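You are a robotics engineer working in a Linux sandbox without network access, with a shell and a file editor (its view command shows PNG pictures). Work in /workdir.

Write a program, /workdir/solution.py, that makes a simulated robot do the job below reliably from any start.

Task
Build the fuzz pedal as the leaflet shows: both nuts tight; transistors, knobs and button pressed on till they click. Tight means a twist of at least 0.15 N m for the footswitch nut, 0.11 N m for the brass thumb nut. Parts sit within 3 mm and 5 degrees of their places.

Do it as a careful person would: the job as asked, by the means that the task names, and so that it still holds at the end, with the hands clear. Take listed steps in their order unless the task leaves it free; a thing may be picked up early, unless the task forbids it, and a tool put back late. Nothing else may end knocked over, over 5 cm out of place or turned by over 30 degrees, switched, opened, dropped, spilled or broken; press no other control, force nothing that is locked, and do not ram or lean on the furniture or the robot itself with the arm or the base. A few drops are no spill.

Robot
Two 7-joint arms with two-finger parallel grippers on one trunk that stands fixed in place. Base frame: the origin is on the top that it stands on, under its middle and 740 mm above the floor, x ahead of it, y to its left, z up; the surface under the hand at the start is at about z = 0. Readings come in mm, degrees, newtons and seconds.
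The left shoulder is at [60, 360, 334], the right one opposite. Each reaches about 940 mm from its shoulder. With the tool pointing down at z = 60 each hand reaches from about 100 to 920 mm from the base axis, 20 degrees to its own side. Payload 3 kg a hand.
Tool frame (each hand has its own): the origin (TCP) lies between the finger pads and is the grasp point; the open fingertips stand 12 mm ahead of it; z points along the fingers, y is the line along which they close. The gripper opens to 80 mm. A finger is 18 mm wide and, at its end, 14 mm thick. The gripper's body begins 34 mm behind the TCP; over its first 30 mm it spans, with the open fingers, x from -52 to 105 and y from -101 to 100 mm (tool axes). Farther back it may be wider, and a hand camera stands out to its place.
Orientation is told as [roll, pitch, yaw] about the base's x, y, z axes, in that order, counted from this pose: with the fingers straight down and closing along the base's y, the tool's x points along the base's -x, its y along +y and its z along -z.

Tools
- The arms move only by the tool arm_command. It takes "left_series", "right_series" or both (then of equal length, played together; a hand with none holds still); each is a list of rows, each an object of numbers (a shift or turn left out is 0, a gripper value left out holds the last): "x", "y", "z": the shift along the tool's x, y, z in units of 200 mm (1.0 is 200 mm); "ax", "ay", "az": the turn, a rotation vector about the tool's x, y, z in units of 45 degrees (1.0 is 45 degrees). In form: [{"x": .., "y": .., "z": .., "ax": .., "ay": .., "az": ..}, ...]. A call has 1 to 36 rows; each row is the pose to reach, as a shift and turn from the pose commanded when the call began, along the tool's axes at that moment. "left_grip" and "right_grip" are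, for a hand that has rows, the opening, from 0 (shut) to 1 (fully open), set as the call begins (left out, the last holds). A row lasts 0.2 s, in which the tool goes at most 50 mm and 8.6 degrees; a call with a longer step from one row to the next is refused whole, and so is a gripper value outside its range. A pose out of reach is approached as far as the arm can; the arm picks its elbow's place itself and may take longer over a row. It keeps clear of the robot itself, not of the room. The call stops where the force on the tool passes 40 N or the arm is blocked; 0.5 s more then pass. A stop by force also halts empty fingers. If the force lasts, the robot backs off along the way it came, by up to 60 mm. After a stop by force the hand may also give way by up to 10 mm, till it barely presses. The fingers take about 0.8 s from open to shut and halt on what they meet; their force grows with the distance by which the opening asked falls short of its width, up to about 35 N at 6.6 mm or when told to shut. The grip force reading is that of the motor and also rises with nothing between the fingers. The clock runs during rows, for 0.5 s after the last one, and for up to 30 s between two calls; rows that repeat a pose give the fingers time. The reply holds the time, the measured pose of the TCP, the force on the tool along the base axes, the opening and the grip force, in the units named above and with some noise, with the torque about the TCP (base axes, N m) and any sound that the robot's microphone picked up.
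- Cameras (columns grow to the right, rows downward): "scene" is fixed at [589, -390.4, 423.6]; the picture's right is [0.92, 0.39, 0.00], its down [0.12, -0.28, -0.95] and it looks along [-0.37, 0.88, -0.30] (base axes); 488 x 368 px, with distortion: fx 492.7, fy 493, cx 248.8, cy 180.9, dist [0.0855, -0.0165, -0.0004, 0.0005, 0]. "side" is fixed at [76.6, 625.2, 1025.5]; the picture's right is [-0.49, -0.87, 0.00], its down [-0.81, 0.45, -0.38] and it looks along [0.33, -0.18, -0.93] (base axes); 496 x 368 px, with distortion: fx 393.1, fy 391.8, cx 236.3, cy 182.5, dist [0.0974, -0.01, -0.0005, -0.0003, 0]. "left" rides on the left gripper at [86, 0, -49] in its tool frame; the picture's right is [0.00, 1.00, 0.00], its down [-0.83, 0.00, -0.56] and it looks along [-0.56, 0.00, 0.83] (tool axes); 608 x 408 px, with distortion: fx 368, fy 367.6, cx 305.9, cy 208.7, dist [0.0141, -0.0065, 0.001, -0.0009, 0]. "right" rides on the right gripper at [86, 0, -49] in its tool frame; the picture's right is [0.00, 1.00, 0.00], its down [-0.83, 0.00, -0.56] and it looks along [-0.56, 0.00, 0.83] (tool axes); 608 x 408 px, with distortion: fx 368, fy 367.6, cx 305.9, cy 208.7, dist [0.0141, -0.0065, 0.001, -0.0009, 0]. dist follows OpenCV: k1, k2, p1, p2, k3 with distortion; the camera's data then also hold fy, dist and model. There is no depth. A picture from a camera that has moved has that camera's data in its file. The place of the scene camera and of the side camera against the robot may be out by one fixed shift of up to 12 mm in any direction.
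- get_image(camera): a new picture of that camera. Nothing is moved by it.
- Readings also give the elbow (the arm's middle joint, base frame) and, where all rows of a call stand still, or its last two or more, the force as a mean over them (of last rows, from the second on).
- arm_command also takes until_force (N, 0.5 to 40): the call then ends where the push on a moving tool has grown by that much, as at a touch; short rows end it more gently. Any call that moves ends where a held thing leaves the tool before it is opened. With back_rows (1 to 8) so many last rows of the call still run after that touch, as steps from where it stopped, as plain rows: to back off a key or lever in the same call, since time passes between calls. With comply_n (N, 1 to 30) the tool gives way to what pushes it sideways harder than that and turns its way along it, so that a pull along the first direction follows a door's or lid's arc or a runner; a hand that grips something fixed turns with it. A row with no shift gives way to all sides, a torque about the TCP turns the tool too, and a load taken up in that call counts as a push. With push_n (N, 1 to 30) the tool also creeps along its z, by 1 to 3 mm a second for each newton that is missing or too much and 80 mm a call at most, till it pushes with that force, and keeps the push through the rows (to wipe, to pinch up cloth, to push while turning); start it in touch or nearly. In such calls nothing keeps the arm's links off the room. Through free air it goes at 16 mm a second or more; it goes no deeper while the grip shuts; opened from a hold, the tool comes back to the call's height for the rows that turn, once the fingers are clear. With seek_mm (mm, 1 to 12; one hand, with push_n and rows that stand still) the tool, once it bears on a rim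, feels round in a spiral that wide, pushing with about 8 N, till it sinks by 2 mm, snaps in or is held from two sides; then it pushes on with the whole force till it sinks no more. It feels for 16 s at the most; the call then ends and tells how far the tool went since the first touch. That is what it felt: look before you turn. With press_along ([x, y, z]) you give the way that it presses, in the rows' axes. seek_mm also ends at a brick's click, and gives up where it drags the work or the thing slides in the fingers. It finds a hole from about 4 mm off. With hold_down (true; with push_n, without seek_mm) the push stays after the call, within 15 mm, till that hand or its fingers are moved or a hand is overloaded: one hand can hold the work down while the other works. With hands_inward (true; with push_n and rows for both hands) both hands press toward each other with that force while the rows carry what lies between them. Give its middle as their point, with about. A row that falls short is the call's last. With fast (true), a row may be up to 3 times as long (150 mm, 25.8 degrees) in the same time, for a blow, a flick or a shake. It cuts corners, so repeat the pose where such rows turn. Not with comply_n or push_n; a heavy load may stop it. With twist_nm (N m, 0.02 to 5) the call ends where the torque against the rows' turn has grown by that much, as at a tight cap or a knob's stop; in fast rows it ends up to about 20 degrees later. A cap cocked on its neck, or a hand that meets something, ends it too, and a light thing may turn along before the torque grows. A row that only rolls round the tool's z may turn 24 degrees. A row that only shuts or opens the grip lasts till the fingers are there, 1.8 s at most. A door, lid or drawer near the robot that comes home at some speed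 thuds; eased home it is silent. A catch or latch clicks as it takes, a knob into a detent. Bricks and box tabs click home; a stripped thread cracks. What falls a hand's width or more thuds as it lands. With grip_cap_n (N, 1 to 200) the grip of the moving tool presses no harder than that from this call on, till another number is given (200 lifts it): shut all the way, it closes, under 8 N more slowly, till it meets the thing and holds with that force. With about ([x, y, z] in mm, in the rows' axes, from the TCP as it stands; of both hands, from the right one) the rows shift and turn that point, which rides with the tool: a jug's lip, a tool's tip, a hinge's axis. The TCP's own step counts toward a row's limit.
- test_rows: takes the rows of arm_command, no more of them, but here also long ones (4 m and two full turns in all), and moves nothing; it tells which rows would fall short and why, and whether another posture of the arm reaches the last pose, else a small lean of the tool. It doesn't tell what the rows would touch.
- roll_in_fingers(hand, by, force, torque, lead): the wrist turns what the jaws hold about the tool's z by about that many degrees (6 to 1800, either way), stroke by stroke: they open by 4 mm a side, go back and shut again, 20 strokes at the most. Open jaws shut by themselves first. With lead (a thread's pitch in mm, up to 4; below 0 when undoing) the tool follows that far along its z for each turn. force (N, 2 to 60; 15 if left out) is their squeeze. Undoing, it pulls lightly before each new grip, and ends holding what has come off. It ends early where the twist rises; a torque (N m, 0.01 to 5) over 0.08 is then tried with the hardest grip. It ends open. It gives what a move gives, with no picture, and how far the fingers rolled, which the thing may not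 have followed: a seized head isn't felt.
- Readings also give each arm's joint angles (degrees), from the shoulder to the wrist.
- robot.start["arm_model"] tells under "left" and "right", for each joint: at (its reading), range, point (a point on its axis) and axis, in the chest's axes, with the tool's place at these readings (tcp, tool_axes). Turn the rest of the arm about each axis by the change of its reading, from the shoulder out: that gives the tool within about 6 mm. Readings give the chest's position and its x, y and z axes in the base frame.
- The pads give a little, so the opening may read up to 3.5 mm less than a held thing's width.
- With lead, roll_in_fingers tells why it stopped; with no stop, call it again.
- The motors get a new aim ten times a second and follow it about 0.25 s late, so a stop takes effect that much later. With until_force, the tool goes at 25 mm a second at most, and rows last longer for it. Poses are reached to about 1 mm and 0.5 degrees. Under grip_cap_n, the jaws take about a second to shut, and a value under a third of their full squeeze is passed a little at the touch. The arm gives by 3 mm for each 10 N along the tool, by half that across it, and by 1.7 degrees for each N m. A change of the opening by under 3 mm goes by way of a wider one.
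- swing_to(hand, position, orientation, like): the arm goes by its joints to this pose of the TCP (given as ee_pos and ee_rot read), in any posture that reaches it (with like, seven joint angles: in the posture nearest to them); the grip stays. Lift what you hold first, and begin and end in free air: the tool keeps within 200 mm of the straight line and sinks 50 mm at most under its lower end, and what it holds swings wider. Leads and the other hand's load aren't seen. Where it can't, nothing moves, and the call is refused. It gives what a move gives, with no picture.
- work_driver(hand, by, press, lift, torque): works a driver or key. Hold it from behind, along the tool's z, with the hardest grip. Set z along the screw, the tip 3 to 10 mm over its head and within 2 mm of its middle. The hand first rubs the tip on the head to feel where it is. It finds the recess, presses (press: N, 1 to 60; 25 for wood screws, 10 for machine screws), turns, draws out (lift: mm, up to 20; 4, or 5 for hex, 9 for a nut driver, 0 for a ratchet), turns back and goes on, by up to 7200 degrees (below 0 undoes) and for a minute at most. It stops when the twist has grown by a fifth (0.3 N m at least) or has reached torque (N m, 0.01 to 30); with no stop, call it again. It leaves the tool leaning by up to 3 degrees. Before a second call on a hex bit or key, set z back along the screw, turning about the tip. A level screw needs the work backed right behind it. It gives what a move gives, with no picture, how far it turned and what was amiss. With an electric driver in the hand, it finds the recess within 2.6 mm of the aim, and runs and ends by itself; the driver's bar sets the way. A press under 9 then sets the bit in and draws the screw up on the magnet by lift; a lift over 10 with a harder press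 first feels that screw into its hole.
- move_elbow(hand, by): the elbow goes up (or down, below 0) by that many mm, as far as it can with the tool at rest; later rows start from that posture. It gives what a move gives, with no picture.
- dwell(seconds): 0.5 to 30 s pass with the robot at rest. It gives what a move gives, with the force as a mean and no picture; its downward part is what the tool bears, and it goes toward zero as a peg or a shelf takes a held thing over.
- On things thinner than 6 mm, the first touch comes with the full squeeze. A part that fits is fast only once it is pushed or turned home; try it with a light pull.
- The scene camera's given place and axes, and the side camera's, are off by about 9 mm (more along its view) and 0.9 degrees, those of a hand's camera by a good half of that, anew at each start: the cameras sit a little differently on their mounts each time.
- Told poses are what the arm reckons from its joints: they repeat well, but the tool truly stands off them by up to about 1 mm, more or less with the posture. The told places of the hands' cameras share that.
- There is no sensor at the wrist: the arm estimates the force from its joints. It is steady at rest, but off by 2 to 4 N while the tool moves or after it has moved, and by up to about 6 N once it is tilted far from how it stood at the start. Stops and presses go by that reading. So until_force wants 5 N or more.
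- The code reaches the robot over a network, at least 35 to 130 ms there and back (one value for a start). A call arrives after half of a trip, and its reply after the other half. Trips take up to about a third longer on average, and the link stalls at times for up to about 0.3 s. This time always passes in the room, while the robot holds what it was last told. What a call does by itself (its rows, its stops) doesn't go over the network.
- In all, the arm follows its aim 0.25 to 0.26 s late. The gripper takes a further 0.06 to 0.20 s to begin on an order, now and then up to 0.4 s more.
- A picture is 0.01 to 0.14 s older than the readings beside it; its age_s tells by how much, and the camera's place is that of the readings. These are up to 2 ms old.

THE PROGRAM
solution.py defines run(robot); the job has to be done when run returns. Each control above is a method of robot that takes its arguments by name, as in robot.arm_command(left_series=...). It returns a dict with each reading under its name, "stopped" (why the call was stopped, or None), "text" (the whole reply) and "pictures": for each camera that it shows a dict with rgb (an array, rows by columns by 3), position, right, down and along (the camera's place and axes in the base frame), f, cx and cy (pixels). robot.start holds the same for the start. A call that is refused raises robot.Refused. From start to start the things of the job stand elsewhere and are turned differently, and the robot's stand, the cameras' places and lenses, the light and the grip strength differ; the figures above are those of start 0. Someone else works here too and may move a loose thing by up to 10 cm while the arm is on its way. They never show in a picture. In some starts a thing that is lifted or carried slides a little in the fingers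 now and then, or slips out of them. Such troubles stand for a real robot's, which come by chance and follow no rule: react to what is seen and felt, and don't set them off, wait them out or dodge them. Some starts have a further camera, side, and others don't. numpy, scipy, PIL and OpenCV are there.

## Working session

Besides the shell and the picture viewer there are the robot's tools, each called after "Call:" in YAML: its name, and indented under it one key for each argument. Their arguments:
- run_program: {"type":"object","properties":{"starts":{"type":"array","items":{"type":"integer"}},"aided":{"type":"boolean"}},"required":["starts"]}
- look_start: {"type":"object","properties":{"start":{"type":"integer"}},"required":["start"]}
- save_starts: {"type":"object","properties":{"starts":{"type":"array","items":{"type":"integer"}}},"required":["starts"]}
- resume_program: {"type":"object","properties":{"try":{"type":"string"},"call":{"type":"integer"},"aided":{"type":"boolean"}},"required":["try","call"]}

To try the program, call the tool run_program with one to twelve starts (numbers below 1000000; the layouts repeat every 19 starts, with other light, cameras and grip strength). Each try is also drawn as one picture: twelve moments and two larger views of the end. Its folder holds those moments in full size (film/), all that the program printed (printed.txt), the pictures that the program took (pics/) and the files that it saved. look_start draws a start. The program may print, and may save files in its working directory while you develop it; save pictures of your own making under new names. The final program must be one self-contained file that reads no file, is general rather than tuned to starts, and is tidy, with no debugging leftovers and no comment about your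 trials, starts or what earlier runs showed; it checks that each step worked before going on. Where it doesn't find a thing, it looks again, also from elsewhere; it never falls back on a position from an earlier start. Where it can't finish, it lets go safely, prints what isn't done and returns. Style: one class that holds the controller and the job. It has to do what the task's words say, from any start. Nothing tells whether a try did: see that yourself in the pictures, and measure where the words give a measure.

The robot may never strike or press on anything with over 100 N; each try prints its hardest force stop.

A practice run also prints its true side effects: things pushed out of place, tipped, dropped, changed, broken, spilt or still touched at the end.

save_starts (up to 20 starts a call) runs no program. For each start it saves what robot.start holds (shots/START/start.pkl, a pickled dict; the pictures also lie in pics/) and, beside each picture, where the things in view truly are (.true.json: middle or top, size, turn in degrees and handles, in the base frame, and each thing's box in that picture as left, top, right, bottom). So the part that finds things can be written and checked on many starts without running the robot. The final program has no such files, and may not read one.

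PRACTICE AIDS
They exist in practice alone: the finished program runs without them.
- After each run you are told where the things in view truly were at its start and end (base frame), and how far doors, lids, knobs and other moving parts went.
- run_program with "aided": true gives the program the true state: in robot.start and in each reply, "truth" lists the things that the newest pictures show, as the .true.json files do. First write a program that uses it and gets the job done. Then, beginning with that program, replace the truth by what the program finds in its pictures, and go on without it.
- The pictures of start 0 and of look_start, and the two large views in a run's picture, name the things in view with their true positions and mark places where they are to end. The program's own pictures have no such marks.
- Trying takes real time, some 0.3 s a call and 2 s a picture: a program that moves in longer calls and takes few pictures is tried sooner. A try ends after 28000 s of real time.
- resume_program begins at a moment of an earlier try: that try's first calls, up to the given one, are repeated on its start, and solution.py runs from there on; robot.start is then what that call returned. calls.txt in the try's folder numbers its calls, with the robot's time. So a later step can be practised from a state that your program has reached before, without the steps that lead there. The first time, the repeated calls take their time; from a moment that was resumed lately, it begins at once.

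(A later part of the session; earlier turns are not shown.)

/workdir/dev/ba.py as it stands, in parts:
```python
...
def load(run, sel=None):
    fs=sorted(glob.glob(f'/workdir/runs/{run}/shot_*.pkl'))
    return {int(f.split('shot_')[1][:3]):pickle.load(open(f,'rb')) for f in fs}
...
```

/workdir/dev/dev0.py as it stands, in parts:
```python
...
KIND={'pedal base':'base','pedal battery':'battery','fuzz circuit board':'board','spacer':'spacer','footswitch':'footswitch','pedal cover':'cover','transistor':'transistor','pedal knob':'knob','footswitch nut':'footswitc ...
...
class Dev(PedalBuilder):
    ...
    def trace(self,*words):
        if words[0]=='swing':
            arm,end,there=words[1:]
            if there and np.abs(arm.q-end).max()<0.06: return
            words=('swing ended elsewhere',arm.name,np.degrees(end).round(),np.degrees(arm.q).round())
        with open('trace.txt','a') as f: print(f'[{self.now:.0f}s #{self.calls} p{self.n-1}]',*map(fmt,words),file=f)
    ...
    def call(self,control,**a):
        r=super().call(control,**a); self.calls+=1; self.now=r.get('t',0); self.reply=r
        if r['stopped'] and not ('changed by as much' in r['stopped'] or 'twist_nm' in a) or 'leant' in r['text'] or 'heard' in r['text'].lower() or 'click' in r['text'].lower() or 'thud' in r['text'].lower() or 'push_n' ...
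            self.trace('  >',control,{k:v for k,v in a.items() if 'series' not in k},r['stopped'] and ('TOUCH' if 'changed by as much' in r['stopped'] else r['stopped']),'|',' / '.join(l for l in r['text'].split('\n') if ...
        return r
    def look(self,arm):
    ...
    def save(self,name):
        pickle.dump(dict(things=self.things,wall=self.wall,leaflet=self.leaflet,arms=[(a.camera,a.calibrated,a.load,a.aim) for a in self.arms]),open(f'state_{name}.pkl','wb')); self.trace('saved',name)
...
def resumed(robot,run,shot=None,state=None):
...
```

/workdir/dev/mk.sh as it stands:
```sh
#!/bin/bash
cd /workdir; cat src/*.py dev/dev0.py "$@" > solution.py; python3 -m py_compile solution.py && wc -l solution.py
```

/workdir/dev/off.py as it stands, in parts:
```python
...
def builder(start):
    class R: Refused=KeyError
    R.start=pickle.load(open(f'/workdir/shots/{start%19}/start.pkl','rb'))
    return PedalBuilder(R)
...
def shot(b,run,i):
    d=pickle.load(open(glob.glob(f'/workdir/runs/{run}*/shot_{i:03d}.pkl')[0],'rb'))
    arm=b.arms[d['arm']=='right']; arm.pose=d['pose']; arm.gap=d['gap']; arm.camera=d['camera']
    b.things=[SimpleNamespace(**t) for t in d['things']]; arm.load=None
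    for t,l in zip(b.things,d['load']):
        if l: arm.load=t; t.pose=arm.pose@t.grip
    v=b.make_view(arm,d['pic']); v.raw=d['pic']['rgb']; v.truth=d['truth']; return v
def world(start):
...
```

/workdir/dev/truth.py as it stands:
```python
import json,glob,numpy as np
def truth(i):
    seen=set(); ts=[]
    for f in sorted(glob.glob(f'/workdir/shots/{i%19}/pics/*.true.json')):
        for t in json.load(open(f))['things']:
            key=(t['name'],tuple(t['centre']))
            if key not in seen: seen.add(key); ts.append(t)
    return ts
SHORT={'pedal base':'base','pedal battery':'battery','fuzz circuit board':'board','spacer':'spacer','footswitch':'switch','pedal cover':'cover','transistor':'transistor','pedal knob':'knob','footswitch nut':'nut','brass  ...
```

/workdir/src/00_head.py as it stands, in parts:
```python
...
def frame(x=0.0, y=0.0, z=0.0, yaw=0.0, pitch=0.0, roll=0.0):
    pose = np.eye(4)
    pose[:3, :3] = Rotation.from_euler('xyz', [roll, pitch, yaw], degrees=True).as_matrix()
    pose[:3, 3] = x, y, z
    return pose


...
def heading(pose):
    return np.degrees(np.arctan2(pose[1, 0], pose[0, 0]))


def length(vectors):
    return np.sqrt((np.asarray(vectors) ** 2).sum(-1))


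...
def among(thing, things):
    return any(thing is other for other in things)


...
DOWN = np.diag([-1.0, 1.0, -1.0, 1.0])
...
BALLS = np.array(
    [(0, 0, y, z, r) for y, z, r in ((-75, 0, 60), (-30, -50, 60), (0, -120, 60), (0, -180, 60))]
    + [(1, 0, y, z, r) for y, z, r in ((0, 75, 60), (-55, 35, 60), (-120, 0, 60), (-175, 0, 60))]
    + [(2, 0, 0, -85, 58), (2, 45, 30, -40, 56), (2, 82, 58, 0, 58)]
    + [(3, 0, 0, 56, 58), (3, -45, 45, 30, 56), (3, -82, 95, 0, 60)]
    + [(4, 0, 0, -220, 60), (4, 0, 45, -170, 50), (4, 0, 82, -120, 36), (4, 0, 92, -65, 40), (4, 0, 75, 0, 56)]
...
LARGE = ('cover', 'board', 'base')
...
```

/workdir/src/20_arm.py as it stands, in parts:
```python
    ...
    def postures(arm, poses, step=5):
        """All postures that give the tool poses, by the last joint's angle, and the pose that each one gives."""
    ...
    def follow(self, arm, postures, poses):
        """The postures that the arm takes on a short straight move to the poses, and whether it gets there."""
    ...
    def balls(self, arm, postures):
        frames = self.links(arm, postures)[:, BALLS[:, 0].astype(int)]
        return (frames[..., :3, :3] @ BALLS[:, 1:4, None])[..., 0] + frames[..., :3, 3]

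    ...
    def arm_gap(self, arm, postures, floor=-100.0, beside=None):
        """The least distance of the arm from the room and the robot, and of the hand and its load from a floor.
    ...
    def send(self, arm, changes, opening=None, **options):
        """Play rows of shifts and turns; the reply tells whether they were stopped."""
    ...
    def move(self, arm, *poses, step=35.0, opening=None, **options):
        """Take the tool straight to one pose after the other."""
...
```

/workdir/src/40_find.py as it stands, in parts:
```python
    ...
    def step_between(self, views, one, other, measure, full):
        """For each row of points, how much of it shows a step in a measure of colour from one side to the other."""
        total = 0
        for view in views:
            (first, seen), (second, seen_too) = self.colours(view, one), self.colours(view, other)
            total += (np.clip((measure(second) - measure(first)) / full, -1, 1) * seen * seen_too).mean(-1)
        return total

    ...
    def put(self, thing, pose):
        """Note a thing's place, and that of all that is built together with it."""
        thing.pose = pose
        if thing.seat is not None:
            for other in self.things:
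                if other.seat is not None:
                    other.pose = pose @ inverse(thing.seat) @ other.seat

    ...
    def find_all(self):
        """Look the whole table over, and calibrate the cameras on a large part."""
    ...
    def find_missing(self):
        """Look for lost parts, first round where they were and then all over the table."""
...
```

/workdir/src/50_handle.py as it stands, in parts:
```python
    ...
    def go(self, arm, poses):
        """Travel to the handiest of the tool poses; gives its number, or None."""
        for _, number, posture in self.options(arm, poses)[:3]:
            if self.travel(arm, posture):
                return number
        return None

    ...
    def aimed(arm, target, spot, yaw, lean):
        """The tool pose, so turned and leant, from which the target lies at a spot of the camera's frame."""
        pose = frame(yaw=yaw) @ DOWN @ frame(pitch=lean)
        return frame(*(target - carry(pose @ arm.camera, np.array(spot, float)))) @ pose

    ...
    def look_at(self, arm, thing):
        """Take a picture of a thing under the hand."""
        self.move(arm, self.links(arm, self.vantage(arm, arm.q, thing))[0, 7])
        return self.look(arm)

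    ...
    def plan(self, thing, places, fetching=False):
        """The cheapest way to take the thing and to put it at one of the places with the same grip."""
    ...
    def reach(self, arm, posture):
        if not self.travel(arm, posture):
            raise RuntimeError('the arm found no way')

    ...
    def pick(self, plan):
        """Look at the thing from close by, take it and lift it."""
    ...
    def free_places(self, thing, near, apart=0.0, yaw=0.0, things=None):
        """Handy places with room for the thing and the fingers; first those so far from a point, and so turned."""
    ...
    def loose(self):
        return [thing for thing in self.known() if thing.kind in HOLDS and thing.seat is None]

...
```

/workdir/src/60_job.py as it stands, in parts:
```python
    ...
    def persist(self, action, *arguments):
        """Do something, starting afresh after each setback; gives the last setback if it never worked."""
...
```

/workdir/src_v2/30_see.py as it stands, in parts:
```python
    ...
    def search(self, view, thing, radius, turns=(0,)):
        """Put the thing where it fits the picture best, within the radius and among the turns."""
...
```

View /workdir/pics/s1.png

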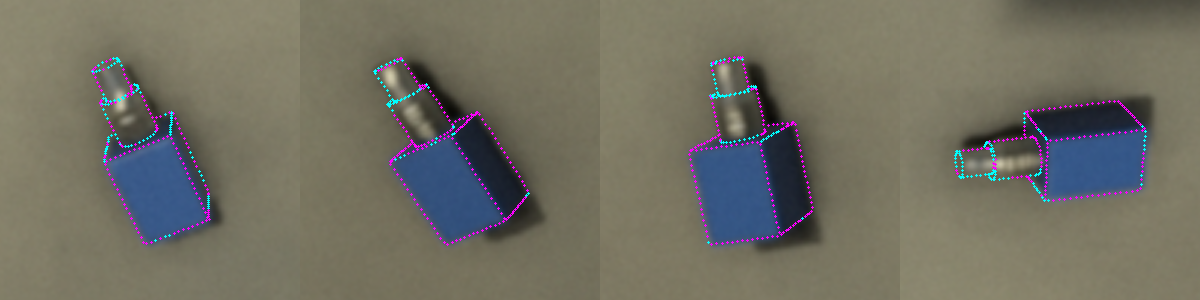

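```bash
cd /workdir; grep -E "slipped out" runs/*/trace.txt | cut -c1-130; grep -h -m1 -B1 "slipped out" runs/040_start100/trace.txt | cut -c1-400; python3 - <<'EOF'
import json,glob
f=sorted(glob.glob('/workdir/shots/0/pics/*right*.true.json'))+sorted(glob.glob('/workdir/shots/1/pics/*.true.json'))
seen=set()
for g in f:
    d=json.load(open(g))
    for t in (d if isinstance(d,list) else d.get('things',d)):
        if t['name'] not in seen: seen.add(t['name']); print({k:v for k,v in t.items() if k not in('box','centre','yaw')})
EOF
```

```text
runs/032_start69/trace.txt:[209s #90 p33] SETBACK the battery slipped out of the fingers
runs/032_start72/trace.txt:[1643s #1159 p137] SETBACK the knob slipped out of the fingers
runs/033_start31/trace.txt:[487s #331 p94] SETBACK the footswitch nut slipped out of the fingers
runs/040_start100/trace.txt:[411s #281 p82] SETBACK the footswitch slipped out of the fingers
[411s #281 p82] swing ended elsewhere left [ -76.   11.   30. -145.  -13.  155. -106.] [ -76.   11.   30. -146.  -13.  155. -106.]
[411s #281 p82] SETBACK the footswitch slipped out of the fingers
{'name': 'pedal base', 'size': [64.0, 180.0, 57.0], 'tilt': 0, 'foot_top_z': [0.0, 57.0]}
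{'name': 'pedal battery', 'size': [26.0, 48.0, 18.0], 'tilt': 0, 'foot_top_z': [0.0, 18.0]}
{'name': 'fuzz circuit board', 'size': [46.0, 103.0, 36.0], 'tilt': 0, 'foot_top_z': [0.0, 36.0]}
{'name': 'spacer', 'size': [13.0, 13.0, 17.0], 'tilt': 0, 'foot_top_z': [0.0, 17.0]}
{'name': 'footswitch', 'size': [20.0, 20.0, 50.0], 'tilt': 0, 'foot_top_z': [0.0, 50.0]}
{'name': 'pedal cover', 'size': [56.0, 172.0, 43.0], 'tilt': 0, 'foot_top_z': [0.0, 43.0]}
{'name': 'transistor', 'size': [10.0, 10.0, 15.0], 'tilt': 0, 'foot_top_z': [0.0, 15.0]}
{'name': 'pedal knob', 'size': [17.0, 17.0, 15.0], 'tilt': 0, 'foot_top_z': [0.0, 15.0]}
{'name': 'footswitch nut', 'size': [24.0, 24.0, 9.0], 'tilt': 0, 'foot_top_z': [0.0, 9.0]}
{'name': 'brass thumb nut', 'size': [16.0, 16.0, 11.0], 'tilt': 0, 'foot_top_z': [0.0, 11.0]}
{'name': 'footswitch button', 'size': [22.0, 22.0, 12.0], 'tilt': 0, 'foot_top_z': [0.0, 12.0]}
{'name': 'guitar leaflet', 'size': [420.0, 193.0, 265.0], 'tilt': 0, 'foot_top_z': [0.0, 265.0]}
{'name': 'black pickup', 'size': [35.0, 85.0, 31.0], 'tilt': 0, 'foot_top_z': [0.0, 31.0]}
{'name': 'pedal leaflet', 'size': [420.0, 193.0, 265.0], 'tilt': 0, 'foot_top_z': [0.0, 265.0]}
{'name': 'switch tip', 'size': [11.0, 11.0, 18.0], 'tilt': 0, 'foot_top_z': [0.0, 18.0]}
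```

```bash
cd /workdir; cat > dev/e23.py <<'EOF'
def run(robot):
    pickle.dump(robot.start,open('start.pkl','wb'))
    b=Dev(robot); b.find_all(); b.find_missing(); b.save('found'); out=[]; done=[]
    for rnd in range(2):
        for thing in sorted(b.loose(),key=lambda t:t.kind in LARGE):
            if among(thing,done): continue
            try:
                places=list(islice(b.free_places(thing,thing.pose[:3,3]),3)); plan=b.plan(thing,places)
                if not plan: continue
                b.pick(plan); arm=plan.take.arm; b.reach(arm,plan.put.posture)
                d=b.random.uniform(0,6.28); d=np.array([np.cos(d),np.sin(d),0])*35; top=frame(z=b.random.uniform(5,35))@arm.aim
                b.move(arm,frame(*-d)@top); arm.load=None
                b.move(arm,frame(*d)@top,step=b.random.uniform(12,30),opening=arm.gap+8); b.call('dwell',seconds=2)
                thing.pose=plan.put.place; b.move(arm,frame(z=60)@arm.aim); b.look_at(arm,thing)
                c=sorted([t for t in b.truth if KIND.get(t['name'])==thing.kind],key=lambda t:length(t['centre'][:2]-thing.pose[:2,3]))
                if not c: out.append(f'{thing.kind} gone'); done.append(thing); continue
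                t=c[0]; out.append(f"{thing.kind} {t['tilt']:.0f}/{length(t['centre'][:2]-thing.pose[:2,3]):.0f}mm")
                thing.pose=frame(*t['centre'][:2],0,t['yaw']+90); b.trace('DROP',out[-1])
                if t['tilt']>10:
                    done.append(thing)
                    for yaw in (0,120,240):
                        if b.go(arm,[b.aimed(arm,np.array(t['centre']),(0,-20,150),yaw+k,l) for k in(-30,0,30) for l in (0,20)]) is not None: b.look(arm)
                    b.trace('SHOTS',thing.kind,t['tilt'],b.n-3)
            except RuntimeError as e:
                b.trace('SETBACK',e); b.persist(b.recover)
                try: b.find_missing()
                except RuntimeError: pass
    print(', '.join(out))
EOF
bash dev/mk.sh dev/e23.py
```

```text
1928 solution.py
```

Call:
run_program:
  starts: [98,107,100]
  aided: true

```text
start 98: the program ran to its end; ended at 460 s after 345 calls; force stops 0; side effects: pressed on wallx+ with the arm or base; picture: runs/048_start98/film.png
truly, at the start (base frame, mm): pedal base middle [286.0, 208.0, 29.0], turned 92.0 degrees; pedal battery middle [435.0, 274.0, 9.0], turned 29.0 degrees; fuzz circuit board middle [233.0, -33.0, 18.0], turned -178.0 degrees; spacer middle [384.0, 61.0, 9.0], turned -169.0 degrees; spacer middle [409.0, 177.0, 9.0], turned 39.0 degrees; footswitch middle [482.0, -78.0, 25.0], turned -169.0 degrees; pedal cover middle [378.0, 412.0, 22.0], turned -155.0 degrees; transistor middle [299.0, 20.0, 8.0], turned -33.0 degrees; transistor middle [473.0, 194.0, 8.0], turned -154.0 degrees; pedal knob middle [97.0, 189.0, 8.0], turned 20.0 degrees; footswitch nut middle [409.0, 129.0, 5.0], turned -113.0 degrees; brass thumb nut middle [438.0, 219.0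, 6.0], turned 35.0 degrees; footswitch button middle [195.0, 306.0, 6.0], turned -13.0 degrees; pedal leaflet middle [601.0, 221.0, 133.0], turned -88.0 degrees; switch tip middle [436.0, -135.0, 9.0], turned -90.0 degrees; control knob middle [366.0, -135.0, 8.0], turned -90.0 degrees
truly, at the end (base frame, mm): pedal base middle [286.0, 208.0, 29.0], turned 92.0 degrees; pedal battery middle [435.0, 274.0, 9.0], turned 29.0 degrees; fuzz circuit board middle [199.0, 67.0, 18.0], turned -151.0 degrees; spacer middle [413.0, 46.0, 9.0], turned 157.0 degrees; spacer middle [294.0, 120.0, 7.0], turned 44.0 degrees; footswitch middle [378.0, -85.0, 25.0], turned -174.0 degrees; pedal cover middle [378.0, 412.0, 22.0], turned -155.0 degrees; transistor middle [307.0, 27.0, 8.0], turned -33.0 degrees; pedal knob middle [248.0, 457.0, 8.0], turned 6.0 degrees; transistor middle [325.0, 79.0, 8.0], turned 135.0 degrees; pedal knob middle [97.0, 189.0, 8.0], turned 20.0 degrees; footswitch nut middle [304.0, -18.0, 5.0], turned -165.0 degrees; brass thumb nut middle [426.0, 190.0, 6.0], turned 29.0 degrees; footswitch button middle [195.0, 306.0, 6.0], turned -13.0 degrees; control knob middle [236.0, -135.0, 8.0], turned -90.0 degrees; control knob middle [301.0, -135.0, 8.0], turned -90.0 degrees
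transistor 0/13mm, transistor 0/27mm, spacer 0/26mm, spacer 0/24mm, footswitch 0/34mm, thumb nut 0/27mm, footswitch nut 0/34mm, board 0/28mm, transistor 0/7mm, spacer 0/47mm, spacer 90/71mm, footswitch 0/33mm, thumb nut 0/11mm, footswitch nut 0/20mm, board 0/28mm

start 107: the program ran to its end; ended at 448 s after 352 calls; force stops 0; side effects: none; picture: runs/048_start107/film.png
truly, at the start (base frame, mm): pedal base middle [321.0, 201.0, 29.0], turned -84.0 degrees; pedal battery middle [326.0, 108.0, 9.0], turned 152.0 degrees; fuzz circuit board middle [179.0, -20.0, 18.0], turned -105.0 degrees; spacer middle [294.0, 14.0, 9.0], turned -12.0 degrees; spacer middle [401.0, 100.0, 9.0], turned -101.0 degrees; footswitch middle [138.0, 162.0, 25.0], turned -149.0 degrees; pedal cover middle [378.0, 338.0, 22.0], turned -101.0 degrees; transistor middle [454.0, 96.0, 8.0], turned 84.0 degrees; pedal knob middle [226.0, 61.0, 8.0], turned -114.0 degrees; transistor middle [303.0, -33.0, 8.0], turned -130.0 degrees; pedal knob middle [454.0, 151.0, 8.0], turned -112.0 degrees; footswitch nut middle [370.0, 487.0, 5.0], turned 170.0 degrees; brass thumb nut middle [300.0, 414.0, 6.0], turned -75.0 degrees; footswitch button middle [168.0, 347.0, 6.0], turned -76.0 degrees; pedal leaflet middle [608.0, 166.0, 133.0], turned -93.0 degrees; switch tip middle [436.0, -135.0, 9.0], turned -90.0 degrees
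truly, at the end (base frame, mm): pedal base middle [321.0, 201.0, 29.0], turned -84.0 degrees; pedal battery middle [293.0, 64.0, 9.0], turned -89.0 degrees; fuzz circuit board middle [201.0, -106.0, 18.0], turned -30.0 degrees; spacer middle [373.0, -24.0, 9.0], turned -16.0 degrees; spacer middle [402.0, 91.0, 9.0], turned -120.0 degrees; footswitch middle [170.0, 146.0, 25.0], turned -180.0 degrees; pedal cover middle [381.0, 330.0, 22.0], turned -61.0 degrees; transistor middle [402.0, 32.0, 5.0], turned 96.0 degrees; pedal knob middle [192.0, 5.0, 8.0], turned -150.0 degrees; transistor middle [305.0, -46.0, 8.0], turned -135.0 degrees; pedal knob middle [224.0, 76.0, 9.0], turned 6.0 degrees; footswitch nut middle [370.0, 487.0, 5.0], turned 170.0 degrees; brass thumb nut middle [300.0, 414.0, 6.0], turned -75.0 degrees; footswitch button middle [168.0, 347.0, 6.0], turned -76.0 degrees; pedal leaflet middle [608.0, 166.0, 133.0], turned -93.0 degrees
battery 0/23mm, transistor 0/32mm, transistor 90/19mm, spacer 0/18mm, spacer 0/18mm, footswitch 0/20mm, knob 90/55mm, knob 0/33mm, board 0/34mm, battery 0/33mm, transistor 0/30mm, spacer 0/25mm, spacer 0/29mm, footswitch 0/19mm, knob 0/98mm, cover 0/34mm

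start 100: the program ran to its end; ended at 604 s after 429 calls; force stops 0; side effects: pressed on wallx+ with the arm or base; picture: runs/048_start100/film.png
truly, at the start (base frame, mm): pedal base middle [412.0, 138.0, 29.0], turned 88.0 degrees; pedal battery middle [348.0, -1.0, 9.0], turned 138.0 degrees; fuzz circuit board middle [272.0, 291.0, 18.0], turned -84.0 degrees; spacer middle [261.0, -67.0, 9.0], turned 73.0 degrees; spacer middle [289.0, -36.0, 9.0], turned 76.0 degrees; footswitch middle [436.0, -5.0, 25.0], turned -68.0 degrees; pedal cover middle [119.0, 158.0, 22.0], turned -158.0 degrees; transistor middle [196.0, -110.0, 8.0], turned -47.0 degrees; pedal knob middle [372.0, 376.0, 8.0], turned -75.0 degrees; transistor middle [253.0, 186.0, 8.0], turned -79.0 degrees; pedal knob middle [297.0, 237.0, 8.0], turned -95.0 degrees; footswitch nut middle [200.0, 395.0, 5.0], turned 165.0 degrees; brass thumb nut middle [452.0, 246.0, 6.0], turned -81.0 degrees; footswitch button middle [210.0, 172.0, 6.0], turned 40.0 degrees; pedal leaflet middle [620.0, 170.0, 133.0], turned -90.0 degrees; switch tip middle [436.0, -135.0, 9.0], turned -90.0 degrees
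truly, at the end (base frame, mm): pedal base middle [412.0, 138.0, 29.0], turned 88.0 degrees; pedal battery middle [339.0, 35.0, 9.0], turned -90.0 degrees; fuzz circuit board middle [316.0, 336.0, 18.0], turned -99.0 degrees; spacer middle [243.0, -15.0, 9.0], turned -29.0 degrees; spacer middle [305.0, -31.0, 9.0], turned 61.0 degrees; footswitch middle [392.0, -9.0, 10.0], turned -29.0 degrees; pedal cover middle [142.0, 105.0, 22.0], turned -120.0 degrees; transistor middle [185.0, -112.0, 5.0], turned -79.0 degrees; pedal knob middle [404.0, 385.0, 8.0], turned -43.0 degrees; transistor middle [248.0, 149.0, 5.0], turned -43.0 degrees; pedal knob middle [297.0, 237.0, 8.0], turned -95.0 degrees; footswitch nut middle [200.0, 395.0, 5.0], turned 165.0 degrees; brass thumb nut middle [411.0, 230.0, 6.0], turned -44.0 degrees; footswitch button middle [188.0, 232.0, 6.0], turned 128.0 degrees; control knob middle [236.0, -135.0, 8.0], turned -90.0 degrees; control knob middle [301.0, -135.0, 8.0], turned -90.0 degrees
battery 0/17mm, transistor 90/25mm, spacer 0/29mm, spacer 0/14mm, footswitch 90/18mm, thumb nut 0/26mm, button 0/26mm, board 0/22mm, cover 0/27mm, spacer 0/38mm, spacer 0/28mm, thumb nut 0/32mm, button 180/40mm, cover 0/29mm
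```

```bash
cd /workdir; for s in 98 100 107; do grep -E "room|SETBACK|  >|SHOTS" runs/048_start$s/trace.txt | grep -v "thud" | cut -c1-230; echo; done; grep -h room runs/040_start98/trace.txt runs/040_start100/trace.txt
```

```text
[10s #7 p1] room 542.00 [500. 224.   2.] 1.03
[112s #67 p28] room 549.50 [508.  219.5   2. ] 3.28
[290s #206 p63]   > arm_command {} stopped in row 2 (left hand): the arm was blocked (forearm on something outside); the commanded pose is now the measured one | the left forearm leant on something, up to 274 N / hardest press of 
[290s #206 p63] SETBACK the hand was stopped on its way
[291s #207 p63]   > arm_command {} stopped in row 1 (left hand): the arm was blocked (forearm on something outside); the commanded pose is now the measured one | the left forearm leant on something, up to 33 N / hardest press of b
[291s #207 p63] SETBACK the hand was stopped on its way
[292s #208 p63]   > arm_command {} stopped in row 1 (left hand): the arm was blocked (forearm on something outside); the commanded pose is now the measured one | the left forearm leant on something, up to 31 N / hardest press of b
[292s #208 p63] SETBACK the hand was stopped on its way
[293s #209 p63]   > arm_command {} stopped in row 1 (left hand): the arm was blocked (forearm on something outside); the commanded pose is now the measured one | the left forearm leant on something, up to 32 N / hardest press of b
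[293s #209 p63] SETBACK the hand was stopped on its way
[294s #210 p63]   > arm_command {} stopped in row 1 (left hand): the arm was blocked (forearm on something outside); the commanded pose is now the measured one | the left forearm leant on something, up to 46 N / hardest press of b
[294s #210 p63] SETBACK the hand was stopped on its way
[294s #211 p63]   > arm_command {} stopped in row 1 (left hand): the arm was blocked (forearm on something outside); the commanded pose is now the measured one | the left forearm leant on something, up to 32 N / hardest press of b
[294s #211 p63] SETBACK the hand was stopped on its way
[295s #212 p63]   > arm_command {} stopped in row 1 (left hand): the arm was blocked (forearm on something outside); the commanded pose is now the measured one | the left forearm leant on something, up to 33 N / hardest press of b
[295s #212 p63] SETBACK the hand was stopped on its way
[296s #213 p63]   > arm_command {} stopped in row 1 (left hand): the arm was blocked (forearm on something outside); the commanded pose is now the measured one | the left forearm leant on something, up to 45 N / hardest press of b
[296s #213 p63] SETBACK the hand was stopped on its way
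[297s #214 p63]   > arm_command {} stopped in row 1 (left hand): the arm was blocked (forearm on something outside); the commanded pose is now the measured one | the left forearm leant on something, up to 41 N / hardest press of b
[297s #214 p63] SETBACK the hand was stopped on its way
[298s #215 p63]   > arm_command {} stopped in row 1 (left hand): the arm was blocked (forearm on something outside); the commanded pose is now the measured one | the left forearm leant on something, up to 30 N / hardest press of b
[298s #215 p63] SETBACK the hand was stopped on its way
[305s #216 p63]   > swing_to {'hand': 'left', 'position': [326.0623527952407, 56.35347474977734, 90.50002018758676], 'orientation': [-1.366598458926255e-06, -6.060072394048038e-06, 57.000001025980005], 'like': [78.36886590102198, 
[308s #220 p65] SETBACK the fingers met something on the way to the transistor
[390s #283 p80] SHOTS spacer 90 78

[11s #8 p1] room 555.50 [528.  169.5   0. ] 1.15
[137s #85 p32] room 557.00 [526. 171.   0.] 3.42
[209s #123 p43] SHOTS transistor 90 41
[226s #136 p46]   > swing_to {'hand': 'left', 'position': [199.99999983251047, -82.99999968328011, 90.50000017600178], 'orientation': [-3.840943109695299e-08, -6.825620468601672e-08, 15.000000012116024], 'like': [74.40150744207648
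[226s #136 p46] SETBACK the transistor slipped out of the fingers
[295s #197 p64] SHOTS footswitch 90 62
[325s #220 p70] SETBACK the knob is not where it was
[369s #246 p77]   > arm_command {} stopped in row 2 (left hand): the arm was blocked (forearm on something outside); the commanded pose is now the measured one | the left forearm leant on something, up to 63 N / hardest press of b
[369s #246 p77] SETBACK the hand was stopped on its way
[495s #348 p102] SETBACK the knob is not where it was
[517s #362 p107] SETBACK the knob is not where it was
[520s #364 p107]   > arm_command {} stopped in row 2 (left hand): the arm was blocked (forearm on something outside); the commanded pose is now the measured one | the left forearm leant on something, up to 223 N / hardest press of
[520s #364 p107] SETBACK the hand was stopped on its way
[568s #397 p117] SHOTS button 180 115
[581s #408 p120] SETBACK the board slipped out of the fingers

[10s #8 p1] room 549.50 [516.  171.5  -3. ] 1.15
[78s #46 p20] room 549.50 [516.  171.5  -3. ] 3.67
[156s #99 p35] SHOTS transistor 90 33
[262s #189 p62] SHOTS knob 90 60
[323s #235 p73] SETBACK the cover slipped out of the fingers

[10s #7 p1] room 542.00 [500. 224.   2.] 1.03
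[117s #67 p28] room 548.00 [508. 218.   2.] 3.46
[10s #8 p1] room 552.50 [528.  170.5  -1. ] 1.14
[140s #81 p33] room 551.00 [526. 171.   0.] 3.77
```

```bash
cd /workdir; grep -B9 -m1 "forearm" runs/048_start98/trace.txt | cut -c1-420; echo; grep -B7 "forearm" runs/048_start100/trace.txt | cut -c1-200; sed -n 200,208p runs/048_start98/calls.txt; grep -c forearm runs/0[0-4]*/trace.txt | grep -v ":0"
```

```text
[266s #193 p60] DROP board 0/28mm
[266s #193 p60] pick cover left 11.07 [ 34.   0.  32. 180.  -0.   0.]
[270s #194 p60] swing ended elsewhere left [-113.   11.  108. -167.  -32.  160. -134.] [-111.   13.  104. -166.  -37.  160. -131.]
[270s #195 p61] locate cover 0.99 322 [-0.02  0.65 -0.06 -0.    0.   -0.03]
[272s #197 p62] locate cover 0.86 541 [-0.23  0.01 -0.49  0.    0.    0.01]
[276s #199 p62] gripped [ 0.19  0.04  0.06  0.2  -0.1   0.1 ] 55.90 [2.4 2.3 0.2]
[276s #200 p62]     true in hand [ 0.2 -0.2 -1.3] tilt 0 yaw 1
[276s #200 p63] in hand 0.76 141 [-0.08  0.07 -0.06 -0.   -0.    0.1 ]
[288s #205 p63] swing ended elsewhere left [   0.   -6.    3. -170.    1.  164.  137.] [  -3.   -6.    6. -170.    2.  164.  136.]
[290s #206 p63]   > arm_command {} stopped in row 2 (left hand): the arm was blocked (forearm on something outside); the commanded pose is now the measured one | the left forearm leant on something, up to 274 N / hardest press of base, trunk or arm so far: 166 N / stops so far: 1

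[343s #232 p74] found knob 0.80 [295.57 237.51   0.  ] -0.10 True
[343s #232 p74] pick knob left 4.07 [  0.   0.  15.   0. 180.   0.]
[349s #234 p75] locate knob 0.73 120 [-0.07 -0.26 -0.05 -0.   -0.   -0.01]
[351s #236 p76] locate knob 0.50 240 [ 0.   -0.03 -0.01 -0.   -0.    0.01]
[354s #238 p76] gripped [ 0.3  -0.47 -0.06  0.1   0.1   0.15] 16.30 [1.1 0.1 0.9]
[354s #239 p76]     true in hand [ 1.3 -0.9 -0.9] tilt 0 yaw -60
[354s #239 p77] in hand 0.32 62 [ 0.    0.01  0.19  0.    0.   -0.01]
[369s #246 p77]   > arm_command {} stopped in row 2 (left hand): the arm was blocked (forearm on something outside); the commanded pose is now the measured one | the left forearm leant on something, u
--
[495s #348 p102] locate knob 0.40 119 [ 2.4  -0.9  -0.01 -0.   -0.   -0.01]
[495s #348 p102] SETBACK the knob is not where it was
[510s #360 p106] survey 4 ['r', 'r', 'r', 'l'] [ 0  1  6 57 28]
[510s #360 p106] found knob 0.79 [296.72 237.57   0.  ] -0.02 True
[510s #360 p106] pick knob left 2.56 [  0.   0.  15.   0. 180.   0.]
[517s #362 p107] locate knob 0.08 119 [-9.57 -4.26 -0.01  0.   -0.    0.  ]
[517s #362 p107] SETBACK the knob is not where it was
[520s #364 p107]   > arm_command {} stopped in row 2 (left hand): the arm was blocked (forearm on something outside); the commanded pose is now the measured one | the left forearm leant on something, 
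200 275.9 s get_image
201 278.3 s arm_command
202 281.0 s swing_to
203 283.9 s swing_to
204 287.0 s swing_to
205 288.2 s swing_to
206 290.2 s arm_command
207 291.1 s arm_command
208 291.9 s arm_command
runs/048_start100/trace.txt:2
runs/048_start98/trace.txt:11
```

```bash
cd /workdir; sed -n 358,366p runs/048_start100/calls.txt; cat > dev/e24.py <<'EOF'
def run(robot):
    b=resumed(robot,'048_start100',shot=107); arm=b.arms[0]
    print(np.degrees(arm.q).round(),arm.pose[:3,3],robot.start['left_elbow'],robot.start['text'][:300])
EOF
bash dev/mk.sh dev/e24.py; python3 - <<'EOF'
exec(open('/workdir/dev/off.py').read())
b=builder(100)
for run,i in (('048_start100',107),('048_start100',108),('048_start100',77),('048_start100',78),('048_start98',63)):
    d=pickle.load(open(f'/workdir/runs/{run}/shot_{i:03d}.pkl','rb')); print(i,d['arm'],d['pose'][:3,3],heading(d['pose']),d['pose'][:3,2])
EOF
```

```text
358 506.9 s swing_to
359 510.5 s swing_to
360 510.6 s get_image
361 517.2 s swing_to
362 517.3 s get_image
363 518.2 s arm_command
364 520.4 s arm_command
365 521.4 s arm_command
366 522.2 s arm_command
1903 solution.py
107 left [419.3 445.5  87.1] -104.99999999999999 [-0. -0. -1.]
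108 left [484.4 343.7 238.6] -89.9 [ 0.   -0.14 -0.99]
77 left [372.8 377.1  15. ] -105.2 [ 0. -0. -1.]
78 right [244.6 181.3  87.3] -165.10000000000002 [ 0.  0. -1.]
63 left [392.4 381.2  31.4] -64.7 [ 0.  0. -1.]
```

Call:
resume_program:
  try: "048_start100"
  call: 364

```text
start 100: the program ran to its end; ended at 520 s after 0 calls; force stops 0; side effects: pressed on wallx+ with the arm or base; picture: runs/049_start100/film.png
truly, at the start (base frame, mm): pedal base middle [412.0, 138.0, 29.0], turned 88.0 degrees; pedal battery middle [348.0, -1.0, 9.0], turned 138.0 degrees; fuzz circuit board middle [272.0, 291.0, 18.0], turned -84.0 degrees; spacer middle [261.0, -67.0, 9.0], turned 73.0 degrees; spacer middle [289.0, -36.0, 9.0], turned 76.0 degrees; footswitch middle [436.0, -5.0, 25.0], turned -68.0 degrees; pedal cover middle [119.0, 158.0, 22.0], turned -158.0 degrees; transistor middle [196.0, -110.0, 8.0], turned -47.0 degrees; pedal knob middle [372.0, 376.0, 8.0], turned -75.0 degrees; transistor middle [253.0, 186.0, 8.0], turned -79.0 degrees; pedal knob middle [297.0, 237.0, 8.0], turned -95.0 degrees; footswitch nut middle [200.0, 395.0, 5.0], turned 165.0 degrees; brass thumb nut middle [452.0, 246.0, 6.0], turned -81.0 degrees; footswitch button middle [210.0, 172.0, 6.0], turned 40.0 degrees; pedal leaflet middle [620.0, 170.0, 133.0], turned -90.0 degrees; switch tip middle [436.0, -135.0, 9.0], turned -90.0 degrees
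truly, at the end (base frame, mm): pedal base middle [412.0, 138.0, 29.0], turned 88.0 degrees; pedal battery middle [339.0, 35.0, 9.0], turned -90.0 degrees; fuzz circuit board middle [315.0, 342.0, 18.0], turned -90.0 degrees; spacer middle [243.0, -15.0, 9.0], turned -29.0 degrees; spacer middle [305.0, -31.0, 9.0], turned 61.0 degrees; footswitch middle [392.0, -9.0, 10.0], turned -29.0 degrees; pedal cover middle [147.0, 98.0, 22.0], turned -120.0 degrees; transistor middle [185.0, -112.0, 5.0], turned -79.0 degrees; pedal knob middle [404.0, 385.0, 8.0], turned -43.0 degrees; transistor middle [248.0, 149.0, 5.0], turned -43.0 degrees; pedal knob middle [297.0, 237.0, 8.0], turned -95.0 degrees; footswitch nut middle [200.0, 395.0, 5.0], turned 165.0 degrees; brass thumb nut middle [411.0, 230.0, 6.0], turned -44.0 degrees; footswitch button middle [226.0, 199.0, 6.0], turned 40.0 degrees; pedal leaflet middle [620.0, 170.0, 133.0], turned -90.0 degrees
[ -43.   -9.   60. -161.   22.  155. -122.] [415.8 444.1 125.9] [103.2, 417.0, 652.9] t: 520.4
left_ee_pos: [415.8, 444.1, 125.9]
left_ee_rot: [1.4, -1.0, 74.1]
left_force: [0.7, 0.1, 0.7]
left_wrist_torque: [-0.04, -0.02, 0.16]
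left_finger_gap: 30.3
left_grip_force: 0.0
left_joint angles: [42.6, -8.7, -60.0, 161.3, -21.7, 25.3, 76.9]
left_elbow: [103.2, 417.0, 652.9]
right_ee_pos: [
```

```bash
cd /workdir; grep -E "calibrated|survey" runs/048_start100/trace.txt | head -4 | cut -c1-200; grep -h "room" runs/0[34]*/trace.txt | awk '{print $5}' | tr '\n' ' '; python3 - <<'EOF'
exec(open('/workdir/dev/off.py').read())
b=world(100); arm=b.arms[0]; print(b.wall)
q=np.radians([-43,-9,60,-161,22,155,-122]); B=b.balls(arm,q)[0]; g=b.wall-B[:,1]-BALLS[:,4]
print(b.arm_gap(arm,q),[(int(BALLS[i,0]),B[i].round(),round(g[i])) for i in np.argsort(g)[:4]])
P=frame(419.3,445.5,87.1,-105)@DOWN
q0,ok=b.follow(arm,q[None],P[None]); print(np.degrees(q0).round(),b.arm_gap(arm,q0))
Q,_=b.postures(arm,[P],3); G=b.arm_gap(arm,Q)
for k in np.argsort(length(Q-q0))[:14]: print(np.degrees(Q[k]).round(),G[k].round())
EOF
grep -A12 "def follow" src/20_arm.py
```

```text
[65s #46 p16] survey 15 ['l', 'l', 'l', 'l', 'l', 'l', 'l', 'l', 'l', 'r', 'r', 'r', 'r', 'r', 'l'] [  8   6  55 123  96  97  76  66  26  11]
[108s #66 p24] calibrated left base 8 0.73 [ 2.35 -1.82  0.69  0.16  0.26 -0.17]
[137s #85 p32] calibrated right base 8 0.75 [ 0.53 -2.04  1.73  0.25  0.42  0.4 ]
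[234s #144 p49] survey 3 ['l', 'l', 'l'] [ 0  0  7 65]
535.00 535.00 852.50 848.00 555.50 653.00 648.50 555.50 537.50 554.00 545.00 552.50 549.50 548.00 545.00 557.00 546.50 555.50 554.00 549.50 551.00 554.00 549.50 549.50 548.00 545.00 549.50 839.00 849.50 552.50 551.00 554.00 549.50 551.00 549.50 846.50 848.00 551.00 549.50 542.00 548.00 555.50 557.00 549.50 549.50 542.00 549.50 548
[-26.62] [(4, array([312., 535., 397.]), -27), (4, array([338., 517., 338.]), -25), (4, array([289., 525., 447.]), -13), (4, array([265., 488., 492.]), 10)]
[[ -83.  -21.  108. -157.   52.  155.   37.]] [-67.99]
[ -83.  -20.  108. -157.   52.  155.   37.] -67.0
[ -81.  -24.  107. -157.   56.  153.   34.] -76.0
[ -86.  -18.  110. -158.   47.  157.   40.] -63.0
[ -88.  -15.  111. -159.   43.  159.   43.] -58.0
[ -79.  -28.  105. -156.   61.  149.   31.] -93.0
[ -91.  -13.  113. -159.   39.  160.   46.] -54.0
[ -77.  -33.  104. -156.   66.  145.   28.] -113.0
[ -94.  -12.  115. -160.   35.  161.   49.] -49.0
[ -97.  -10.  118. -160.   30.  162.   52.] -44.0
[ -74.  -40.  102. -155.   72.  139.   25.] -137.0
[-101.   -9.  121. -160.   26.  163.   55.] -39.0
[-106.   -7.  125. -161.   22.  164.   58.] -33.0
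[ -71.  -51.  100. -154.   79.  128.   22.] -169.0
[-113.   -6.  130. -161.   18.  164.   61.] -28.0
    def follow(self, arm, postures, poses):
        """The postures that the arm takes on a short straight move to the poses, and whether it gets there."""
        postures = np.atleast_2d(postures).copy()
        for _ in range(10):
            frames = self.links(arm, postures)
            tool = frames[:, 7]
            turn = Rotation.from_matrix(poses[..., :3, :3] @ tool[:, :3, :3].transpose(0, 2, 1)).as_rotvec()
            error = np.c_[(poses[..., :3, 3] - tool[:, :3, 3]) / 300, turn]
            axes = frames[:, :7, :3, 2]
            rates = np.concatenate([np.cross(axes, tool[:, None, :3, 3] - frames[:, :7, :3, 3]) / 300, axes], 2)
            step = rates @ np.linalg.solve(rates.transpose(0, 2, 1) @ rates + 1e-4 * np.eye(6), error[..., None])
            step = step[..., 0] * np.minimum(1, 0.3 / (np.abs(step).max(1) + 1e-9))
            postures += step
```

```bash
cd /workdir; cat > dev/e24.py <<'EOF'
def run(robot):
    b=resumed(robot,'048_start100',shot=107); arm=b.arms[0]; b.wall=548
    def show(n): print(n,np.degrees(arm.q).round(),arm.pose[:3,3],b.arm_gap(arm,arm.q).round())
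    show('start')
    for k in range(2): b.move(arm); show('still')
    b.send(arm,[np.zeros(6)]*10); show('still10')
    try:
        for k in range(6):
            want=b.follow(arm,arm.q,frame(z=8)@arm.aim)[0]; b.move(arm,frame(z=8)@arm.aim); show('up'); print('     model',np.degrees(want).round())
    except RuntimeError as e: show(e)
EOF
bash dev/mk.sh dev/e24.py
```

```text
1910 solution.py
```

Call:
resume_program:
  try: "048_start100"
  call: 362

```text
start 100: the program ran to its end; ended at 527 s after 8 calls; force stops 0; side effects: none; picture: runs/050_start100/film.png
truly, at the start (base frame, mm): pedal base middle [412.0, 138.0, 29.0], turned 88.0 degrees; pedal battery middle [348.0, -1.0, 9.0], turned 138.0 degrees; fuzz circuit board middle [272.0, 291.0, 18.0], turned -84.0 degrees; spacer middle [261.0, -67.0, 9.0], turned 73.0 degrees; spacer middle [289.0, -36.0, 9.0], turned 76.0 degrees; footswitch middle [436.0, -5.0, 25.0], turned -68.0 degrees; pedal cover middle [119.0, 158.0, 22.0], turned -158.0 degrees; transistor middle [196.0, -110.0, 8.0], turned -47.0 degrees; pedal knob middle [372.0, 376.0, 8.0], turned -75.0 degrees; transistor middle [253.0, 186.0, 8.0], turned -79.0 degrees; pedal knob middle [297.0, 237.0, 8.0], turned -95.0 degrees; footswitch nut middle [200.0, 395.0, 5.0], turned 165.0 degrees; brass thumb nut middle [452.0, 246.0, 6.0], turned -81.0 degrees; footswitch button middle [210.0, 172.0, 6.0], turned 40.0 degrees; pedal leaflet middle [620.0, 170.0, 133.0], turned -90.0 degrees; switch tip middle [436.0, -135.0, 9.0], turned -90.0 degrees
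truly, at the end (base frame, mm): pedal base middle [412.0, 138.0, 29.0], turned 88.0 degrees; pedal battery middle [339.0, 35.0, 9.0], turned -90.0 degrees; fuzz circuit board middle [315.0, 342.0, 18.0], turned -90.0 degrees; spacer middle [243.0, -15.0, 9.0], turned -29.0 degrees; spacer middle [305.0, -31.0, 9.0], turned 61.0 degrees; footswitch middle [392.0, -9.0, 10.0], turned -29.0 degrees; pedal cover middle [147.0, 98.0, 22.0], turned -120.0 degrees; transistor middle [185.0, -112.0, 5.0], turned -79.0 degrees; pedal knob middle [404.0, 385.0, 8.0], turned -43.0 degrees; transistor middle [248.0, 149.0, 5.0], turned -43.0 degrees; pedal knob middle [297.0, 237.0, 8.0], turned -95.0 degrees; footswitch nut middle [200.0, 395.0, 5.0], turned 165.0 degrees; brass thumb nut middle [411.0, 230.0, 6.0], turned -44.0 degrees; footswitch button middle [226.0, 199.0, 6.0], turned 40.0 degrees; pedal leaflet middle [620.0, 170.0, 133.0], turned -90.0 degrees
start [ -51.    8.   58. -160.  -25.  163.  -89.] [419.5 445.5  87.3] [1.]
still [ -50.    8.   58. -160.  -25.  163.  -89.] [419.4 445.7  87.2] [1.]
still [ -50.    8.   58. -160.  -25.  163.  -89.] [419.4 445.7  87.2] [1.]
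still10 [ -50.    8.   58. -160.  -25.  163.  -89.] [419.4 445.7  87.2] [1.]
up [ -56.    6.   65. -161.  -17.  163.  -94.] [419.4 445.8  94.9] [4.]
     model [[ -56.    5.   65. -161.  -17.  162.  -95.]]
up [ -62.    1.   74. -162.   -3.  162. -104.] [419.5 445.5 103. ] [-2.]
     model [[ -62.    1.   75. -162.   -3.  162. -105.]]
up [ -58.   -4.   74. -162.   13.  160. -116.] [419.2 445.1 110.8] [-22.]
     model [[ -61.   -6.   78. -161.   16.  159. -118.]]
up [ -52.   -8.   70. -161.   20.  157. -121.] [418.9 445.3 119.1] [-31.]
     model [[ -53.   -8.   71. -161.   20.  157. -121.]]
the hand was stopped on its way [ -44.   -8.   62. -161.   18.  156. -120.] [418.5 445.2 124.8] [-29.]
```

```bash
cd /workdir; cat > dev/t27.py <<'EOF'
exec(open('/workdir/dev/off.py').read())
def blueness(rgb): return (rgb[..., 2] - rgb[..., 0]) / (rgb.sum(-1) + 30)
for run in sys.argv[1:]:
    s=int(run.split('start')[1]); b=builder(s); tr=open(f'/workdir/runs/{run}/trace.txt').read()
    import re; n=int(re.search(r'p(\d+)\] survey',tr).group(1))+1
    st=sorted(glob.glob(f'/workdir/runs/{run}/state_*.pkl')); 
    if not st: continue
    S=pickle.load(open(st[-1],'rb')); views=[shot(b,run,i) for i in range(n)]
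    for a,x in zip(b.arms,S['arms']): a.camera=x[0]
    true={2:648,17:648,0:848,18:848}.get(s%19,548)-14
    ends=np.arange(true-30,true+30,1.); edge=np.stack(np.broadcast_arrays(np.arange(150.0,620,10),ends[:,None],0),-1); out=[]
    for full in (0.08,0.3):
      st=[b.step_between(views,edge-(0,g,0),edge+(0,g,0),blueness,full) for g in (2.5,8,30)]
      out+=[[int(ends[x.argmax()]-true) for x in st+[sum(st)]], np.round([x.max() for x in st],1)]
    print(run,S['wall']-14-true,*out)
EOF
python3 dev/t27.py 048_start100 048_start98 048_start107 040_start100 040_start102 040_start96 033_start24 033_start26 033_start31 033_start76 032_start69 032_start72 032_start70 2>&1 | tail -14
```

```text
048_start100 9.0 [12, 6, -4, 9] [1.1 3.  4.1] [11, 6, -4, 12] [0.3 0.8 1.1]
048_start98 1.5 [1, 4, -5, 1] [2.4 3.2 3.4] [1, -1, -23, 1] [0.7 1.  1.5]
048_start107 1.5 [1, 4, 8, 2] [1.9 2.9 3.8] [1, 4, 18, 1] [0.5 0.8 1.1]
040_start100 3.0 [3, 6, -7, 3] [2.1 3.6 4.2] [3, 6, -3, 3] [0.6 1.  1.2]
040_start102 1.5 [2, 3, -2, 2] [2.7 3.9 4.3] [2, 3, -2, 2] [0.7 1.1 1.3]
040_start96 1.5 [1, 3, 22, 1] [3.  4.3 4.1] [1, 2, 20, 1] [0.8 1.2 1.3]
033_start24 1.5 [2, 4, -8, 2] [2.5 3.8 4. ] [2, 4, 9, 3] [0.7 1.1 1.3]
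033_start26 0.0 [0, 4, 11, 0] [1.6 2.7 3.5] [0, 4, 16, 0] [0.4 0.7 1.1]
033_start31 1.5 [2, 6, 5, 2] [2.2 3.2 3.9] [2, 5, 5, 2] [0.6 0.9 1.1]
033_start76 1.5 [1, 3, -9, 1] [2.6 3.4 3.5] [1, 1, -26, 1] [0.7 1.  1.3]
032_start72 6.0 [-2, 5, 5, 5] [1.5 3.3 4.7] [-2, 5, 16, 5] [0.4 0.9 1.4]
```

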